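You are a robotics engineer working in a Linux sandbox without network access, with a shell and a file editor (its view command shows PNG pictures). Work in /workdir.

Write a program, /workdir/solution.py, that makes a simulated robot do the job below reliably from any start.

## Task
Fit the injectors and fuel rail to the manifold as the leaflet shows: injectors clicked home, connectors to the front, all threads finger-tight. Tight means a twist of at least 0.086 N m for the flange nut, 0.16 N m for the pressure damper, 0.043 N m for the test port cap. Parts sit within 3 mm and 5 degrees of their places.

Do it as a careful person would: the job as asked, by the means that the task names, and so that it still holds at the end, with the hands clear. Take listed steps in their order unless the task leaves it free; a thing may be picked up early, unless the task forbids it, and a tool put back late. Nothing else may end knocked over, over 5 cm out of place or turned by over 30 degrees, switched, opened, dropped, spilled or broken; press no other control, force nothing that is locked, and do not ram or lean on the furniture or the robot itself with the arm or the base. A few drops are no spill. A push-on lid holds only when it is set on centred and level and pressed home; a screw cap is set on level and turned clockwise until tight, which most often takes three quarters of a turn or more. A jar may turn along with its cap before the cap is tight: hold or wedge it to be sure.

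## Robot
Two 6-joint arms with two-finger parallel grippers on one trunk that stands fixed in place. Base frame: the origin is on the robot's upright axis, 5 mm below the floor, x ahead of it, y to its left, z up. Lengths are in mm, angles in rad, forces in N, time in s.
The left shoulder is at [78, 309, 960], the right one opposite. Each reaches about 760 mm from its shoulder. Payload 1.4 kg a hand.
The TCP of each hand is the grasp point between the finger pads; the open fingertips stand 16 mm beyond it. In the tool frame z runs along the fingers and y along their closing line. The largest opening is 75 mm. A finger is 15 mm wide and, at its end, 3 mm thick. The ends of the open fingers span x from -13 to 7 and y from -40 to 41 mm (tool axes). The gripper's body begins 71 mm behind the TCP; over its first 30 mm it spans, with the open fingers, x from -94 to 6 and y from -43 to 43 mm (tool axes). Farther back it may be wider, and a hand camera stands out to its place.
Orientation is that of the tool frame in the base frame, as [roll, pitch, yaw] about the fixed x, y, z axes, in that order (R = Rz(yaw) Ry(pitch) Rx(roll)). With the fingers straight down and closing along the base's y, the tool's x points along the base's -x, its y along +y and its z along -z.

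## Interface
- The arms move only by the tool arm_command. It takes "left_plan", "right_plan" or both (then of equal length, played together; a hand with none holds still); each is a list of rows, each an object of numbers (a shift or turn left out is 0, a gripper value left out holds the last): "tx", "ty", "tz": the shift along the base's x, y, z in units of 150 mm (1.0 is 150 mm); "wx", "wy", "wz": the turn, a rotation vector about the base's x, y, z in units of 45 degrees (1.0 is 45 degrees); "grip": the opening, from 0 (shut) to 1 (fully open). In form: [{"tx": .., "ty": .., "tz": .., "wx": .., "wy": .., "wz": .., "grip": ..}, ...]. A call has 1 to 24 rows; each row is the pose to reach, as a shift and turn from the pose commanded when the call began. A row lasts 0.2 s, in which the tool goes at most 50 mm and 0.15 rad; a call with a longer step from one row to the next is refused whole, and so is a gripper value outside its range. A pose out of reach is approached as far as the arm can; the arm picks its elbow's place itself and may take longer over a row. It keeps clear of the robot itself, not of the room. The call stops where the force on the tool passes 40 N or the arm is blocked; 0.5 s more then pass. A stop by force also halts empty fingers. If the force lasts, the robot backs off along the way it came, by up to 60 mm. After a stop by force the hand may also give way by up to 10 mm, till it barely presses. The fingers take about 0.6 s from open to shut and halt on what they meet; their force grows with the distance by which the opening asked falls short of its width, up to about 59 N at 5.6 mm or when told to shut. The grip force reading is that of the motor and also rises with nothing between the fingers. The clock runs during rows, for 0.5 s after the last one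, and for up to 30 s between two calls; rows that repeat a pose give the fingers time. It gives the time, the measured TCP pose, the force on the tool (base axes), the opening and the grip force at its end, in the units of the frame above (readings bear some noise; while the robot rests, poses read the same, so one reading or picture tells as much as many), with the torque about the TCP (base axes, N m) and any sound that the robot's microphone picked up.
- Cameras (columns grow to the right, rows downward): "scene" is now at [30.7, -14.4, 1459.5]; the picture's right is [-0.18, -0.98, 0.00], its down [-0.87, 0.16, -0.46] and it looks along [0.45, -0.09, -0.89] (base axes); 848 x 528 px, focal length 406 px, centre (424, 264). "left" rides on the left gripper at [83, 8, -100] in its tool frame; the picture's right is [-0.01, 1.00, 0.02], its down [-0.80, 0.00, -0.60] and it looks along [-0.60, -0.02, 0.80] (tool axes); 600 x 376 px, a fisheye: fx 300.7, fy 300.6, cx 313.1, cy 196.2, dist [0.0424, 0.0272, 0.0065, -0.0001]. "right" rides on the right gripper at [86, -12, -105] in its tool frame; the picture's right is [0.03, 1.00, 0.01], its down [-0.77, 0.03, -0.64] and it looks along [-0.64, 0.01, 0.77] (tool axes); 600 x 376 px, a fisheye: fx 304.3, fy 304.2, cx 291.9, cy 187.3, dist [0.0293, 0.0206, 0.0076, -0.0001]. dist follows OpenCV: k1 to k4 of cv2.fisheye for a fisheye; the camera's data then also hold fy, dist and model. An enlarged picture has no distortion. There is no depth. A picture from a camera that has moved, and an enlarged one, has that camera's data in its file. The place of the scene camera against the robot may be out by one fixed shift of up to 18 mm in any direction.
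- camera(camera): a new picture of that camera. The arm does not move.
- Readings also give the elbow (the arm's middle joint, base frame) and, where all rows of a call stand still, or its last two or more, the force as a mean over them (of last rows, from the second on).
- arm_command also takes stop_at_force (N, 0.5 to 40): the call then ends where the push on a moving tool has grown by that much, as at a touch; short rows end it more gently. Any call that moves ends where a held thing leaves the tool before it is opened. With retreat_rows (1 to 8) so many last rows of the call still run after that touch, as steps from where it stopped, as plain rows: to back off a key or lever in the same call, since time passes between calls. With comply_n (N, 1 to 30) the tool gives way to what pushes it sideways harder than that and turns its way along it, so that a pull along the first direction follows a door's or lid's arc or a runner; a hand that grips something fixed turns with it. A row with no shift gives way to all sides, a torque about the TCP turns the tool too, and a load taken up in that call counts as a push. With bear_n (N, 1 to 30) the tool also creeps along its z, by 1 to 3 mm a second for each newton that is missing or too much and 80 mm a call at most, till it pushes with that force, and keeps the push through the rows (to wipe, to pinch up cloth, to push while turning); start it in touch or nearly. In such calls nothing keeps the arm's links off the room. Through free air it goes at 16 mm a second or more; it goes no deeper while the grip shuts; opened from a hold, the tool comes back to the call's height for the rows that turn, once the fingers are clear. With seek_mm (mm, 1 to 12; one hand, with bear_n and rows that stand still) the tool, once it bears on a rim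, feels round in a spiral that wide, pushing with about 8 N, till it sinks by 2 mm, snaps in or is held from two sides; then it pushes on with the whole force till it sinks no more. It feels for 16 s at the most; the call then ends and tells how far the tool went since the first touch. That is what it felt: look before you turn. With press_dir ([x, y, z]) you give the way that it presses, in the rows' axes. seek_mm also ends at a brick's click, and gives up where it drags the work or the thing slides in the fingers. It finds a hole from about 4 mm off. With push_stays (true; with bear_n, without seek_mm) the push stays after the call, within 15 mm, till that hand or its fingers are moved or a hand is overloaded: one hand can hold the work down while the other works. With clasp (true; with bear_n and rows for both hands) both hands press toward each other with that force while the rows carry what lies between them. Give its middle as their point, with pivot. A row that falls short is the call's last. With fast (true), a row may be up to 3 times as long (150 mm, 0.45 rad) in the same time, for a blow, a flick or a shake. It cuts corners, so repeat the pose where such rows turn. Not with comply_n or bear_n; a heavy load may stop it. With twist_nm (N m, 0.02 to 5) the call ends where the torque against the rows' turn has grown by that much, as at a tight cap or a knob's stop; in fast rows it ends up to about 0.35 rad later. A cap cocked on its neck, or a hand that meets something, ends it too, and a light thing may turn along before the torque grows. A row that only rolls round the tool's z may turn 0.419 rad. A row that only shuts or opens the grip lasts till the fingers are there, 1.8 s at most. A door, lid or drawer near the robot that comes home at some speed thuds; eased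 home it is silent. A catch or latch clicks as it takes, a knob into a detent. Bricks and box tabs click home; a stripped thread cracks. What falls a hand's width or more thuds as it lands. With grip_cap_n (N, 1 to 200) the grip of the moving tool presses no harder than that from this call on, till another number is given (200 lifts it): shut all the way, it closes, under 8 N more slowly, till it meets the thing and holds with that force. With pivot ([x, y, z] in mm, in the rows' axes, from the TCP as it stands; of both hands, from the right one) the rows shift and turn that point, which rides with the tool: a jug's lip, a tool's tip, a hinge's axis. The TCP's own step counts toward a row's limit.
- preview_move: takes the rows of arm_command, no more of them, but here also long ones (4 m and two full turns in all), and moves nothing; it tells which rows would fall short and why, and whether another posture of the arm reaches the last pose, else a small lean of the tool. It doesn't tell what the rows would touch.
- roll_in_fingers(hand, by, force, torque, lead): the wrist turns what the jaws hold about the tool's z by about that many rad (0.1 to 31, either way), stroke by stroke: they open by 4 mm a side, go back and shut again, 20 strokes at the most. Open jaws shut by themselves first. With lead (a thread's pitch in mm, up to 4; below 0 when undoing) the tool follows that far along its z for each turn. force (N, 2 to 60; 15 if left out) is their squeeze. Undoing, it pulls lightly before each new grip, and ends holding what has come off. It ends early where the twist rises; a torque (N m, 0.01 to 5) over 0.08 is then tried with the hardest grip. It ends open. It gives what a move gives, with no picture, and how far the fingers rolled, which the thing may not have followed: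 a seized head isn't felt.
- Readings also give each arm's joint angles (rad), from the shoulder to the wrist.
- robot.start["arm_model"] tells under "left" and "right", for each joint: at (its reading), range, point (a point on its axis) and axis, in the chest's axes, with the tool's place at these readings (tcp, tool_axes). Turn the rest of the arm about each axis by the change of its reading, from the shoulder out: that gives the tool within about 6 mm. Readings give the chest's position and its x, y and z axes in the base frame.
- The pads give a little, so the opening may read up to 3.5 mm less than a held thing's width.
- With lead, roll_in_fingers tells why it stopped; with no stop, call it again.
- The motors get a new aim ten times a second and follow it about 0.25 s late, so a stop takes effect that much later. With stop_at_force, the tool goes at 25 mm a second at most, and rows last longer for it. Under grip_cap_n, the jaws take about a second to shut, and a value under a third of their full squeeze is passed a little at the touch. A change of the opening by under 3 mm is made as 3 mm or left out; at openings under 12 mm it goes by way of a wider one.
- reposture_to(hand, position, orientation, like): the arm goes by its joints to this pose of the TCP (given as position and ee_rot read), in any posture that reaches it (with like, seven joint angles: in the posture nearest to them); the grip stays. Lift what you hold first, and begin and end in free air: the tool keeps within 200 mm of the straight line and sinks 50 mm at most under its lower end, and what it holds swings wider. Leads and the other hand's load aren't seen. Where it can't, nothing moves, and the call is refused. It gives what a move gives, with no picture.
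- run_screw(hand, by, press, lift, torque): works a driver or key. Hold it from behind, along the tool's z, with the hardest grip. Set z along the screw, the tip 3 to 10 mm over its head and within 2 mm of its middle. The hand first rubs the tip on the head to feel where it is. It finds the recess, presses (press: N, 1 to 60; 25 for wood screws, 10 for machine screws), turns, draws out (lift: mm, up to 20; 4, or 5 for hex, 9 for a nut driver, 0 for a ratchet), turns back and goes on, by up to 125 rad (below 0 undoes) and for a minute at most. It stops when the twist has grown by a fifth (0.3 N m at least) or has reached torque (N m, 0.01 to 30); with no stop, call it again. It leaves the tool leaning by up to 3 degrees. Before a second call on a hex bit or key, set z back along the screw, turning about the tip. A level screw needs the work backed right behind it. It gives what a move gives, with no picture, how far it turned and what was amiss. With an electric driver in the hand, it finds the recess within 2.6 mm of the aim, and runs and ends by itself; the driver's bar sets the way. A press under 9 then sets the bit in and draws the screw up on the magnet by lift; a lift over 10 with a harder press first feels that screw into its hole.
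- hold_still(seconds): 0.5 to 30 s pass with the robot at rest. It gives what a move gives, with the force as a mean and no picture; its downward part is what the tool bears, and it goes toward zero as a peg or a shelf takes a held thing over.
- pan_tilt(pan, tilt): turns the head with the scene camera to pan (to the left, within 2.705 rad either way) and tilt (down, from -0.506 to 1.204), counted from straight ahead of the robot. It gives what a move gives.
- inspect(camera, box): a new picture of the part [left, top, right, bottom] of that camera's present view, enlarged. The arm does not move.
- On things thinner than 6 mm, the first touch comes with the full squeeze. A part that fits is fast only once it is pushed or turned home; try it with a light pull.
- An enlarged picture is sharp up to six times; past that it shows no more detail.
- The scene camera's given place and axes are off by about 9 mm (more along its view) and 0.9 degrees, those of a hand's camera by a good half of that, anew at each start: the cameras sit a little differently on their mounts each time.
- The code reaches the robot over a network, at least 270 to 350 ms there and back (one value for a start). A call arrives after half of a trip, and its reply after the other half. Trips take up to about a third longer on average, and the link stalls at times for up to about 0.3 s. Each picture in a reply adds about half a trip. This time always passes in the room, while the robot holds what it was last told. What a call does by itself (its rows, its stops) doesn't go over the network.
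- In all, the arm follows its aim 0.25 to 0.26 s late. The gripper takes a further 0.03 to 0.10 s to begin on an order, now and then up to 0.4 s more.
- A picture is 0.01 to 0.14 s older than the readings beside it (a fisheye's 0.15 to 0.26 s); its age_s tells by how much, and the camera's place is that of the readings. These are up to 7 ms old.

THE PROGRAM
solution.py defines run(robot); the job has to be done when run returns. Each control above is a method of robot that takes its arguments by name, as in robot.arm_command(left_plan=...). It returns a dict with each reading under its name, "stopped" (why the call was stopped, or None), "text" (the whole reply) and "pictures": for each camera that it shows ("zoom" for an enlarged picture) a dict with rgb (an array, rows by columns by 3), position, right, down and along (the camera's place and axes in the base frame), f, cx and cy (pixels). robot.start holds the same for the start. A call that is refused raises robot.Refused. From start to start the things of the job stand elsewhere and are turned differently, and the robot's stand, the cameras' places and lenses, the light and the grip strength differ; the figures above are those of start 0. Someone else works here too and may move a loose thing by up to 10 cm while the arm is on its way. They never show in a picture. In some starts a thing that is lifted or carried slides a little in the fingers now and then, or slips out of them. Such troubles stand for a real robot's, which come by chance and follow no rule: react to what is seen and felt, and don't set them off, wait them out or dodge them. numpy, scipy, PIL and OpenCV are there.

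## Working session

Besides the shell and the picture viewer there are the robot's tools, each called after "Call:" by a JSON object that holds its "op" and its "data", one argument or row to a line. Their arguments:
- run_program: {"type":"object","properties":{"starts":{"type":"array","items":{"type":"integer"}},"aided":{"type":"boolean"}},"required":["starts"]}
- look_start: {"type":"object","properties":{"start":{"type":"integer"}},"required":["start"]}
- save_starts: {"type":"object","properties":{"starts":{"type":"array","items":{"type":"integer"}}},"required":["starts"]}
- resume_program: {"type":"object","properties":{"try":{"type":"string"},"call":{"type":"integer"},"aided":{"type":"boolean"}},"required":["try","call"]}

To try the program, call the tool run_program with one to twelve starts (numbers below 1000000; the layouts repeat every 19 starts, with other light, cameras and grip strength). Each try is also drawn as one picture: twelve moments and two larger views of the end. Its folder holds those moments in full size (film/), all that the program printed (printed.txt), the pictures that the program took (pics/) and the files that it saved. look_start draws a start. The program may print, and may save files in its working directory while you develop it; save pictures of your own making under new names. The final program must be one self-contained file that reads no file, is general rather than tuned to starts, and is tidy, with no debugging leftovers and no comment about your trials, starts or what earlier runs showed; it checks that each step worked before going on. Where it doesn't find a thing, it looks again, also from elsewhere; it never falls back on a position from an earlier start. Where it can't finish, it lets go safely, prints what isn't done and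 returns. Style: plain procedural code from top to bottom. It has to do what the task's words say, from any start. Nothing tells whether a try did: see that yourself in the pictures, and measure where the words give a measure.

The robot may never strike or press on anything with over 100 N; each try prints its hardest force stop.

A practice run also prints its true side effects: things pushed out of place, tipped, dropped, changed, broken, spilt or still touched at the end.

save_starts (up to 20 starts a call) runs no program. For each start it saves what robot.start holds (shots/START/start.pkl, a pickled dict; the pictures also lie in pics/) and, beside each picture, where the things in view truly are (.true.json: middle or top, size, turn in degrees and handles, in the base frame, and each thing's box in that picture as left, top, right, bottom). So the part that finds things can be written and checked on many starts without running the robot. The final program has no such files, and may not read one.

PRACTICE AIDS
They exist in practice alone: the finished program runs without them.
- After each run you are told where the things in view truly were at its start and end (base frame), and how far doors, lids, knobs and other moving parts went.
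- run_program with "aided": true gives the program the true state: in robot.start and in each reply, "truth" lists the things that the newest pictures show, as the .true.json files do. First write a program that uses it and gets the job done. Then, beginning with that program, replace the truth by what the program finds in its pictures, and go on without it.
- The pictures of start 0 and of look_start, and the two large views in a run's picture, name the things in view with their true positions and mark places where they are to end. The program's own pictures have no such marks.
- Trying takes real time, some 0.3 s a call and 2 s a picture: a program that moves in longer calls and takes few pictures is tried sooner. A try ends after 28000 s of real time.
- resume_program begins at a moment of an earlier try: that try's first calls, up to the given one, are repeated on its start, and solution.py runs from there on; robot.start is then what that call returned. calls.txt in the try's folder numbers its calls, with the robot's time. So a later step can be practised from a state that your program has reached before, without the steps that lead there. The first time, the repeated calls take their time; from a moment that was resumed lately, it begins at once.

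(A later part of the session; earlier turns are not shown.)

```bash
cd /workdir && wc -l src/*.py dev/*.py && cat mk.sh
```

```text
0:020_start0:65 1:021_start1:47 2:021_start2:61 3:021_start3:63 4:021_start4:59 5:021_start5:64 6:021_start6:63 7:021_start7:63 8:021_start8:60 9:021_start9:62 10:022_start10:63 11:022_start11:63 12:022_start12:59 13:022_start13:63 14:022_start14:63 15:022_start15:64 16:022_start16:60 17:022_start17:60 18:022_start18:62 
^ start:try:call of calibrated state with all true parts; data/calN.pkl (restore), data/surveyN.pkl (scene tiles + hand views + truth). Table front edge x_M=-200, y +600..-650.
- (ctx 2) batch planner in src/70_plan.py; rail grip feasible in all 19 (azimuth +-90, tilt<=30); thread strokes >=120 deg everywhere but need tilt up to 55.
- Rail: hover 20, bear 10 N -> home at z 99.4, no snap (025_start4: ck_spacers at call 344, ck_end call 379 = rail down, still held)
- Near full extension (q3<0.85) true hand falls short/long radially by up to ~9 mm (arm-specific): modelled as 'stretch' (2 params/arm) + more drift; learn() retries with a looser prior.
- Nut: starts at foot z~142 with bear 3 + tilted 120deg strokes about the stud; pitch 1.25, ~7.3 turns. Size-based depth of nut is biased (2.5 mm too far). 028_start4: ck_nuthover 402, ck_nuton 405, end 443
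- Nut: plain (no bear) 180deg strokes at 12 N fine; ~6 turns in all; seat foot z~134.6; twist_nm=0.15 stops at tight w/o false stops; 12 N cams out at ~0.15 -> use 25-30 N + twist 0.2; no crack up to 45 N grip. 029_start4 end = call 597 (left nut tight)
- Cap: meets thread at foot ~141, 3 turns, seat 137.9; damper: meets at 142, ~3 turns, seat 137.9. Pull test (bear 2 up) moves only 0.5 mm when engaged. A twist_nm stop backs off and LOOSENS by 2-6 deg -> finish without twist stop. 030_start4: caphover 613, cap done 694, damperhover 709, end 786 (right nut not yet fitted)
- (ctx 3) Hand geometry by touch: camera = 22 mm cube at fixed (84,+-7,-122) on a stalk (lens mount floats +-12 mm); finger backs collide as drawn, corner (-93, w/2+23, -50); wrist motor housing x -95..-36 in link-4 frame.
    96 src/10_head.py
   131 src/20_shapes.py
   177 src/30_fit.py
   194 src/40_arm.py
   208 src/50_move.py
   130 src/60_see.py
   213 src/65_find.py
   104 src/70_plan.py
    48 dev/ba.py
    79 dev/base.py
   101 dev/dbg.py
    19 dev/e1.py
    27 dev/e2.py
    63 dev/e3.py
    19 dev/f1.py
   230 dev/geo.py
    14 dev/k1.py
    52 dev/k2.py
    11 dev/k3.py
    21 dev/k4.py
    17 dev/k5.py
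    18 dev/lib.py
    21 dev/m1.py
    11 dev/m2.py
    22 dev/m3.py
    13 dev/m4.py
    23 dev/m5.py
    22 dev/m6.py
    31 dev/m7.py
    82 dev/model.py
    13 dev/mont.py
    23 dev/p1.py
     4 dev/p2.py
    11 dev/p3.py
    24 dev/p4.py
     4 dev/p5.py
     4 dev/p6.py
    32 dev/p7.py
    10 dev/p8.py
    11 dev/p9.py
     6 dev/q1.py
    18 dev/q2.py
    43 dev/q3.py
     9 dev/r1.py
    57 dev/sk.py
     6 dev/t.py
    18 dev/th.py
    16 dev/util.py
    59 dev/x1.py
    33 dev/x2.py
    13 dev/x3.py
    26 dev/x4.py
    23 dev/x5.py
    12 dev/x6.py
    20 dev/x7.py
    19 dev/x8.py
     9 dev/x9.py
  2720 total
#!/bin/bash
# development build: src + debugging helpers + the given experiment files
cd /workdir && cat src/[1-8]*.py dev/dbg.py "$@" > solution.py && python -m py_compile solution.py && wc -l solution.py
```

```bash
cd /workdir && cat src/10_head.py src/20_shapes.py src/30_fit.py
```

```text
"""Fits the seals, injectors, spacers, fuel rail, nuts, cap and damper to the manifold.

Lengths are in mm. Places are given in the bench frame: its origin is on the bench under the middle
of the row of bosses, x points to the back of the manifold, y to the left and z up.
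"""
from types import SimpleNamespace

import cv2
import numpy as np
from numpy.linalg import inv, norm
from scipy.spatial import ConvexHull
from scipy.spatial.transform import Rotation

DEG = np.pi / 180
UP = np.array([0, 0, 1.0])
SIDE = {'left': 1, 'right': -1}
W = SimpleNamespace()  # all that the program knows of the robot and the bench


class Trouble(Exception):
    """A step that did not work."""


# ---------------------------------------------------------------- frames

def unit(v):
    v = np.asarray(v, float)
    return v / (norm(v, axis=-1, keepdims=True) + 1e-12)


def about(axis, angle):
    """The turn about a coordinate axis by an angle, or by each of an array of angles."""
    i, j = (axis + 1) % 3, (axis + 2) % 3
    R = np.zeros(np.shape(angle) + (3, 3))
    R[..., axis, axis] = 1
    R[..., i, i] = R[..., j, j] = np.cos(angle)
    R[..., j, i] = np.sin(angle)
    R[..., i, j] = -R[..., j, i]
    return R


def rx(angle):
    return about(0, angle)


def ry(angle):
    return about(1, angle)


def rz(angle):
    return about(2, angle)


def frame(p=(0, 0, 0), R=np.eye(3)):
    T = np.zeros(np.broadcast_shapes(np.shape(p)[:-1], np.shape(R)[:-2]) + (4, 4))
    T[..., :3, :3], T[..., :3, 3], T[..., 3, 3] = R, p, 1
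    return T


def apply(T, P):
    """Points carried by a frame, or by each of an array of frames."""
    P = np.asarray(P, float)
    return P @ np.swapaxes(T[..., :3, :3], -1, -2) + (T[..., :3, 3] if P.ndim == 1 else T[..., None, :3, 3])


def twist(x, pivot=np.zeros(3)):
    """The motion that shifts pivot by x[:3] and turns about it by x[3:]."""
    R = Rotation.from_rotvec(x[3:]).as_matrix()
    return frame(pivot + np.asarray(x[:3]) - R @ pivot, R)


def untwist(T, pivot=np.zeros(3)):
    return np.r_[apply(T, pivot) - pivot, Rotation.from_matrix(T[:3, :3]).as_rotvec()]


def gap(A, B):
    """Shift and turn that take frame A to frame B."""
    return untwist(B @ inv(A), A[:3, 3])


def raised(T, height):
    return frame(UP * height) @ T


def backed(T, by):
    return T @ frame((0, 0, -by))


def wrap(angle, period=2 * np.pi):
    return (angle + period / 2) % period - period / 2


def heading(v):
    return np.arctan2(v[1], v[0])


# ---------------------------------------------------------------- shapes: edges to be seen, and convex solids that hide them

def hull(points):
    points = np.reshape(points, (-1, 3))
    planes = ConvexHull(points, qhull_options='QJ').equations
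    planes = planes[np.unique(np.round(planes[:, :3], 2) + 0.0, axis=0, return_index=True)[1]]
    middle = (points.min(0) + points.max(0)) / 2
    return planes, middle, norm(points - middle, axis=1).max()


def loft(rings, seen=True):
    """The shape through a stack of rings. An edge is its two ends and the normals of its two faces."""
    rings = np.array(rings, float)
    r = np.concatenate([rings[:1] * 0 + rings[0].mean(0), rings, rings[:1] * 0 + rings[-1].mean(0)])
    after = np.roll(r, -1, 1)
    face = unit(np.cross(after[1:] - r[:-1], r[1:] - after[:-1]))
    around = np.stack([r[1:-1], after[1:-1], face[:-1], face[1:]], 2)
    along = np.stack([r[1:-2], r[2:-1], np.roll(face, 1, 1)[1:-1], face[1:-1]], 2)
    edges = np.concatenate([around.reshape(-1, 4, 3), along.reshape(-1, 4, 3)])
    few = rings[:, ::max(1, rings.shape[1] // 12)]
    solids = [hull(few[k:k + 2]) for k in range(len(rings) - 1) if norm(rings[k + 1].mean(0) - rings[k].mean(0)) > 1.2]
    return {'edges': edges if seen else edges[:0], 'solids': solids}


def lathe(profile, x=0, y=0, n=36, turn=0):
    """An upright round or n-sided shape, from pairs of radius and height."""
    a = turn + np.arange(n) * 2 * np.pi / n
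    return loft([np.c_[x + r * np.cos(a), y + r * np.sin(a), z + 0 * a] for r, z in profile])


def slab(x0, x1, y0, y1, levels, corner=0.0, seen=True):
    """A box with round corners, from pairs of inset and height."""
    centres = [(x1 - corner, y1 - corner), (x0 + corner, y1 - corner), (x0 + corner, y0 + corner), (x1 - corner, y0 + corner)]
    steps = np.linspace(0, 1, 6) if corner else [0.5]
    rings = []
    for inset, z in levels:
        r = corner - inset if corner else -inset * 2 ** 0.5
        rings.append([(x + r * np.cos((k + s) * np.pi / 2), y + r * np.sin((k + s) * np.pi / 2), z)
                      for k, (x, y) in enumerate(centres) for s in steps])
    return loft(rings, seen)


def join(*shapes):
    return {'edges': np.concatenate([s['edges'] for s in shapes]), 'solids': sum([s['solids'] for s in shapes], [])}


def moved(shape, T):
    edges = shape['edges'] @ T[:3, :3].T
    edges[:, :2] += T[:3, 3]
    back = inv(T)
    return {'edges': edges, 'solids': [(planes @ back, apply(T, middle), size) for planes, middle, size in shape['solids']]}


BOSSES = [132, 44, -44, -132]
BOSS_TOP, BOSS_FLOOR = 51.1, 47.4
STUDS = [(38, 88), (38, -88)]
POST_TOP, STUD_TOP = 103.4, 142.8
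RACK_HOLES = [(x, 245) for x in (-50, -4, 42, 88)]
RAIL_STAND = (-106.2, -10, 5)
INJECTOR_HOME, RAIL_HOME = 40.3, 99.6


def manifold_shape():
    parts = [slab(-30.3, 109, -195.1, 195.1, [(0, 0), (0, 6.8), (0.5, 7.3)], 8.3),
             slab(-18, 58, -172, 172, [(0, 7.3), (0, 16.5), (1.6, 18.1)], 14.2),
             slab(92, 102.2, -161.3, 161.3, [(0, 23.5), (0, 69.7), (3, 72.8)]),
             slab(-71.3, 108.7, 226.7, 263.2, [(0, 0), (0.2, 23.5)], 5.3),
             slab(-126.5, -85.5, -92.9, 74.1, [(0, 0), (0, 1.8)])]
    a = np.arange(12) * np.pi / 6
    for y in BOSSES:
        parts.append(lathe([(15, 18.1), (15, 50.7), (14.6, BOSS_TOP), (12.2, BOSS_TOP), (11.1, 50.2)], 0, y))
        parts.append(moved(lathe([(15.6, 0), (15.6, 0.3)]), frame((102.2, y, 47.5), ry(np.pi / 2))))
        r = 30 - 18 * np.cos(a)
        runner = [np.c_[57 - r * np.cos(t), y + 18 * np.sin(a), 18 + r * np.sin(t)] for t in np.linspace(0, np.pi / 2, 4)]
        parts.append(loft(runner + [runner[-1] + [35, 0, 0]], seen=False))
    for x, y, z in [(x, y, 7.3) for x in (-18.1, 97.4) for y in (-183, 183)] + [(-2.2, y, 18.1) for y in (-88, 0, 88)]:
        parts += [lathe([(7.4, z), (7.4, z + 1.3)], x, y, 24), lathe([(6.1, z + 1.3), (6.1, z + 5.2), (5.4, z + 6)], x, y, 6, np.pi / 2)]
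    for x, y in STUDS:
        parts += [lathe([(14, 18.1), (10.6, 28.4), (9.9, POST_TOP)], x, y), lathe([(3.9, POST_TOP), (3.9, 141.8), (2.8, STUD_TOP)], x, y, 24)]
    return join(*parts)


def rail_shape():
    """Its origin is in the middle of the row of cups, at their lower rims."""
    def section(y, a, b, c):
        return [(x, y, 24.5 + z) for x, z in [(a, b - c), (a, c - b), (a - c, -b), (c - a, -b), (-a, c - b), (-a, b - c), (c - a, b), (a - c, b)]]
    parts = [loft([section(-158.1, 8, 7, 1.5), section(-155.1, 11, 10, 3), section(155.1, 11, 10, 3), section(158.1, 8, 7, 1.5)])]
    parts += [lathe([(10.9, 0), (10.9, 12.8)], 0, y) for y in BOSSES]
    a = np.linspace(-1.43, 1.43, 13)
    for x, y in STUDS:
        tab = [(11, y - 13.9)] + list(zip(x + 12 * np.cos(a), y + 12 * np.sin(a))) + [(11, y + 13.9)]
        hole = lathe([(4.6, 33.2), (4.6, 33.7)], x, y, 24)
        parts += [loft([[(*p, z) for p in tab] for z in (28.9, 33.7)]), {'edges': hole['edges'][24:48], 'solids': []}]
    parts += [lathe([(9.55, 34.5), (9.55, 37.9)], 0, -136), lathe([(6.85, 37.9), (6.85, 45), (5.5, 46.3)], 0, -136),
              lathe([(6.4, 34.5), (6.4, 37.1)], 0, 130, 6), lathe([(3.9, 37.1), (3.9, 44.6), (2.9, 45.5)], 0, 130, 24)]
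    inlet = join(lathe([(8, 158.1), (8, 164.4)], n=6), lathe([(4, 164.4), (4, 188.4)], n=24))
    return join(*parts, moved(inlet, frame((0, 0, 24.5), rx(-np.pi / 2))))


def injector_shape():
    """Its origin is the tip of the nozzle, and its connector points along x."""
    body = lathe([(3.9, 0), (4.9, 1.5), (4.9, 18.5), (10.4, 18.5), (10.4, 31.7), (10.6, 31.7), (10.6, 50.7), (9, 52.2), (6.25, 52.2),
                  (6.25, 64.6), (7, 64.6), (7, 67.3), (6.25, 67.3), (6.25, 70.7), (5.1, 72.4), (3, 72.4), (2.9, 72.2)])
    plug = join(slab(8, 17.5, -7.9, 7.9, [(0, -4.1), (0, 4.1)]), slab(17.5, 27.6, -7.3, 7.3, [(0, -4.85), (0, 4.85)]))
    return join(body, moved(plug, frame((0, 0, 35.9), ry(-0.484))))


def finger_shape(opening):
    """Both fingers, in the tool's frame."""
    sections = [(-55, 3.2, 24.2, -80), (-30, 1.8, 13.9, -45.5), (-12.4, 0.7, 6.6, -29.7), (4, 0, 3.8, -16.2), (16, 0, 1.7, -4.7)]
    return join(*[loft([[(x, s * (opening / 2 + y), z) for x, y in [(7, inner), (7, outer), (back, (inner + outer) / 2), (back, inner)][::s]]
                        for z, inner, outer, back in sections]) for s in (-1, 1)])


MANIFOLD = manifold_shape()
LEAFLET = moved(slab(0, 297, -210, 210, [(0, -4), (0, 0)]), frame(UP * 4, ry(-np.pi / 3)))
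STAND = slab(-124, -88, -90, 71, [(0, 0), (0, 25)])['solids']
PALM = hull([[x, y, z] for x in (9, -94) for y in (-80, 80) for z in (-53, -110)])
SHAPES = {
    'seal': lathe([(10.45, 0), (10.95, 0.5), (10.95, 11.25), (10.25, 11.95), (6.1, 11.95), (5.2, 11.05)]),
    'spacer': lathe([(9, 0), (9.4, 0.4), (9.4, 24.4), (8.7, 25.1), (5.5, 25.1), (4.5, 24.1)]),
    'cap': lathe([(7.35, 0), (7.35, 15), (6.65, 15.75)]),
    'nut': join(lathe([(8.55, 0), (8.55, 2.15)]), lathe([(7.4, 2.15), (7.4, 9.7), (6.6, 10.5)], n=6), lathe([(4.6, 10.4), (4.6, 10.5)], n=24)),
    'damper': join(lathe([(11.9, 0), (11.9, 13.2)], n=6),
                   lathe([(18, 13.2), (18, 19.8), (19.6, 19.8), (19.6, 23.3), (17.6, 23.8), (17.6, 33.3), (14.1, 37.4)])),
    'injector': injector_shape(),
    'rail': rail_shape()}
SIZES = {'seal': (11, 12), 'spacer': (9.4, 25.1), 'cap': (7.4, 15.8), 'nut': (8.7, 10.7), 'damper': (19.6, 37.4),
         'injector': (10.6, 72.4), 'rail': (11, 46.3)}  # radius and height


# ---------------------------------------------------------------- fitting shapes to pictures

def project(pic, P):
    x, y, z = apply(inv(pic['T']), np.atleast_2d(P)).T
    if 'dist' in pic:
        r = np.hypot(x, y) + 1e-9
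        t = np.arctan2(r, z)
        s = t * (1 + sum(k * t ** (2 * i + 2) for i, k in enumerate(pic['dist']))) / r
    else:
        s = 1 / np.maximum(z, 1e-3)
    return np.c_[pic['cx'] + pic['f'] * s * x, pic['cy'] + pic.get('fy', pic['f']) * s * y]


def rays(pic, uv):
    x, y = ((np.atleast_2d(uv) - [pic['cx'], pic['cy']]) / [pic['f'], pic.get('fy', pic['f'])]).T
    z = np.ones_like(x)
    if 'dist' in pic:
        t = r = np.hypot(x, y) + 1e-9
        for _ in range(10):
            t = r / (1 + sum(k * t ** (2 * i + 2) for i, k in enumerate(pic['dist'])))
        z = r / np.tan(t)
    return unit(np.c_[x, y, z]) @ pic['T'][:3, :3].T


def inside(pic, uv, margin=4):
    return np.all((uv > margin) & (uv < np.array(pic['rgb'].shape[1::-1]) - 1 - margin), axis=1)


def hidden(P, eye, solids):
    """Which points have a solid between them and the eye."""
    length = norm(eye - P, axis=1)
    way = (eye - P) / length[:, None]
    out = np.zeros(len(P), bool)
    for planes, middle, size in solids:
        to = middle - P
        along = (to * way).sum(1)
        i = np.flatnonzero(~out & ((to ** 2).sum(1) - along ** 2 < size ** 2) & (along > -size))
        if len(i):
            height = P[i] @ planes[:, :3].T + planes[:, 3] + 0.25
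            rate = way[i] @ planes[:, :3].T
            t = -height / np.where(abs(rate) < 1e-9, 1e-9, rate)
            enter = np.maximum(np.where(rate <= -1e-9, t, -1e9).max(1), 0.8)
            out[i] = enter < np.minimum(np.where(rate > -1e-9, t, 1e9).min(1), length[i])
    return out


def outline(shape, pic, blockers=(), spacing=4.0):
    """Points and tangents on those edges of a shape that the picture shows, a few pixels apart."""
    a, b, n1, n2 = shape['edges'].transpose(1, 0, 2)
    eye = pic['T'][:3, 3]
    view = unit(eye - (a + b) / 2)
    f1, f2 = (n1 * view).sum(1), (n2 * view).sum(1)
    i = np.flatnonzero((f1 * f2 < 0) | (((n1 * n2).sum(1) < 0.87) & (np.maximum(f1, f2) > 0)))
    pixels = norm(unit(a[i] - eye) - unit(b[i] - eye), axis=1) * pic['f']
    ends = np.cumsum(pixels)
    marks = np.arange(spacing / 2, ends[-1] if len(i) else 0, spacing)
    k = np.searchsorted(ends, marks)
    share, i = 1 - (ends[k] - marks) / pixels[k], i[k]
    P = a[i] + share[:, None] * (b[i] - a[i])
    keep = np.flatnonzero(inside(pic, project(pic, P)) & ((P - eye) @ pic['T'][:3, 2] > 5))
    keep = keep[~hidden(P[keep], eye, shape['solids'] + list(blockers))]
    return P[keep], unit(b - a)[i[keep]]


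def tones(pic):
    if 'tones' not in pic:
        pic['tones'] = cv2.GaussianBlur(np.log(pic['rgb'].astype(np.float32) + 20), (0, 0), 0.8)
    return pic['tones']


def lookup(image, uv):
    uv = uv.astype(np.float32)
    return cv2.remap(image, uv[..., 0], uv[..., 1], cv2.INTER_LINEAR, borderMode=cv2.BORDER_REPLICATE)


def linearise(pic, P, tangent, pivot):
    """Pixels, edge normals, and the pixels' rates of change with a shift and a turn about pivot."""
    uv = project(pic, P)
    D = np.stack([(project(pic, P + 0.01 * e) - uv) / 0.01 for e in np.eye(3)], 2)
    t = unit(np.einsum('nij,nj->ni', D, tangent))
    return uv, np.c_[-t[:, 1], t[:, 0]], np.concatenate([D, np.cross((P - pivot)[:, None], D)], 2)


def edge_peaks(pic, uv, normal, reach):
    """Offsets and strengths of the picture's edges across each edge point of a shape."""
    d = np.arange(-reach - 2, reach + 3)
    side = np.c_[normal[:, 1], -normal[:, 0]]
    strips = [lookup(tones(pic), uv[:, None] + d[:, None] * normal[:, None] + s * side[:, None]) for s in (-1.5, 0, 1.5)]
    mean = sum(strips) / 3
    across = norm(mean[:, 2:] - mean[:, :-2], axis=2) / 2
    along = norm(strips[2] - strips[0], axis=2)[:, 2:-2] / 3
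    low, mid, high = across[:, :-2], across[:, 1:-1], across[:, 2:]
    peak = (mid > low) & (mid >= high)
    offset = d[2:-2] + peak * (high - low) / (2 * np.maximum(2 * mid - low - high, 1e-6))
    return offset, peak * mid ** 2 / (mid ** 2 + 0.04 ** 2 + 6 * along ** 2)


def refine(shape, T, pics, prior, pivot, blockers=(), x=np.zeros(6)):
    """Fits the pose T of a shape to the edges in pictures. prior is the root of the covariance of its shift and turn about pivot."""
    for width in (3, 2, 1.3, 0.9):
        placed = moved(shape, twist(prior @ x, pivot) @ T)
        found = []
        for pic in pics:
            P, tangent = outline(placed, pic, blockers)
            if len(P):
                uv, normal, rate = linearise(pic, P, tangent, pivot + (prior @ x)[:3])
                found.append((np.einsum('ni,nij->nj', normal, rate) @ prior, *edge_peaks(pic, uv, normal, int(3 * width + 1))))
        if not found:
            return SimpleNamespace(T=T, quality=0.0, count=0, x=0 * x, spread=prior @ prior.T)
        J, offset, strength = map(np.concatenate, zip(*found))
        step = 0 * x
        for _ in range(8):
            near = strength * np.exp(-0.5 * ((offset - (J @ step)[:, None]) / width) ** 2)
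            weight = 1 / (near.sum(1) + 0.25) / (3 * width) ** 2
            normal = J.T @ (J * (weight * near.sum(1))[:, None]) + np.eye(6)
            step = np.linalg.solve(normal, J.T @ (weight * (near * offset).sum(1)) - x)
        x = x + step
    return SimpleNamespace(T=twist(prior @ x, pivot) @ T, quality=near.max(1).mean(), count=len(near), x=x, spread=prior @ inv(normal) @ prior.T)


def edge_maps(pic, shrink):
    """Edge strength in eight directions, in the picture made smaller by shrink."""
    key = ('maps', shrink)
    if key not in pic:
        small = cv2.GaussianBlur(cv2.resize(tones(pic), None, fx=1 / shrink, fy=1 / shrink, interpolation=cv2.INTER_AREA), (0, 0), 0.5)
        gx, gy = cv2.Sobel(small, -1, 1, 0) / 8, cv2.Sobel(small, -1, 0, 1) / 8
        xx, yy, xy = (gx * gx).sum(2), (gy * gy).sum(2), (gx * gy).sum(2)
        maps = []
        for a in np.arange(8) * np.pi / 8:
            across = xx * np.cos(a) ** 2 + yy * np.sin(a) ** 2 + xy * np.sin(2 * a)
            m = (across / (across + 0.05 ** 2 + 6 * (xx + yy - across))).astype(np.float32)
            maps.append(cv2.GaussianBlur(m, (0, 0), 0.8) - 0.6 * cv2.GaussianBlur(m, (0, 0), 4))
        pic[key] = np.array(maps)
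    return pic[key]


def search(shape, T, pics, prior, pivot, blockers=(), tries=3):
    """As refine, from a rough guess: samples poses, narrows them down from coarse to fine and refines the best few."""
    random = np.random.default_rng(0)
    placed, views = moved(shape, T), []
    for pic in pics:
        P, tangent = outline(placed, pic, blockers)
        if len(P) > 5:
            few = random.permutation(len(P))[:100 * tries]
            uv, normal, rate = linearise(pic, P[few], tangent[few], pivot)
            views.append((pic, uv, np.round(heading(normal.T) * 8 / np.pi).astype(int) % 8, rate @ prior))
    if not views:
        return refine(shape, T, pics, prior, pivot, blockers)
    rates = np.concatenate([view[3].reshape(-1, 6) for view in views])
    power, axes = np.linalg.eigh(2 * rates.T @ rates / len(rates))
    pixels = np.sqrt(np.maximum(power, 1e-9))
    X = random.normal(size=(1000 * tries, 6))
    for shrink in [s for s in (8, 4, 4, 2, 2, 1, 1) if s <= max(1, pixels.max() / 3)]:
        score = -0.004 * (X ** 2).sum(1)
        for pic, uv, turn, rate in views:
            maps = edge_maps(pic, shrink)
            at = (((uv + 0.5).astype(np.float32) + (X @ rate.reshape(-1, 6).T).astype(np.float32).reshape(len(X), -1, 2)) / shrink).astype(int)
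            score += maps[turn, np.clip(at[..., 1], 0, maps.shape[1] - 1), np.clip(at[..., 0], 0, maps.shape[2] - 1)].mean(1) / len(views)
        X, kept = X[np.argsort(-score)[:400]], []
        while len(X) and len(kept) < 25:
            kept.append(X[0])
            X = X[norm((X - X[0]) @ axes * pixels, axis=1) > 1.2 * shrink]
        kept = np.array(kept)
        scatter = (random.normal(size=(500 * tries, 6)) * np.minimum(0.7 * shrink / pixels, 0.5)) @ axes.T
        X = np.r_[kept, kept[(random.random(len(scatter)) ** 2 * len(kept)).astype(int)] + scatter]
    starts = [kept[0]]
    for x in kept:
        if len(starts) < tries and norm((np.array(starts) - x) @ axes * pixels, axis=1).min() > 4:
            starts.append(x)
    return max([refine(shape, T, pics, prior, pivot, blockers, x) for x in starts], key=lambda fit: fit.quality)


def loose(mm, degrees, R=np.eye(3)):
    """A prior of so many mm and degrees along and about the axes R."""
    return np.kron(np.eye(2), R) @ np.diag(np.r_[np.ones(3) * mm, np.ones(3) * degrees * DEG])
```

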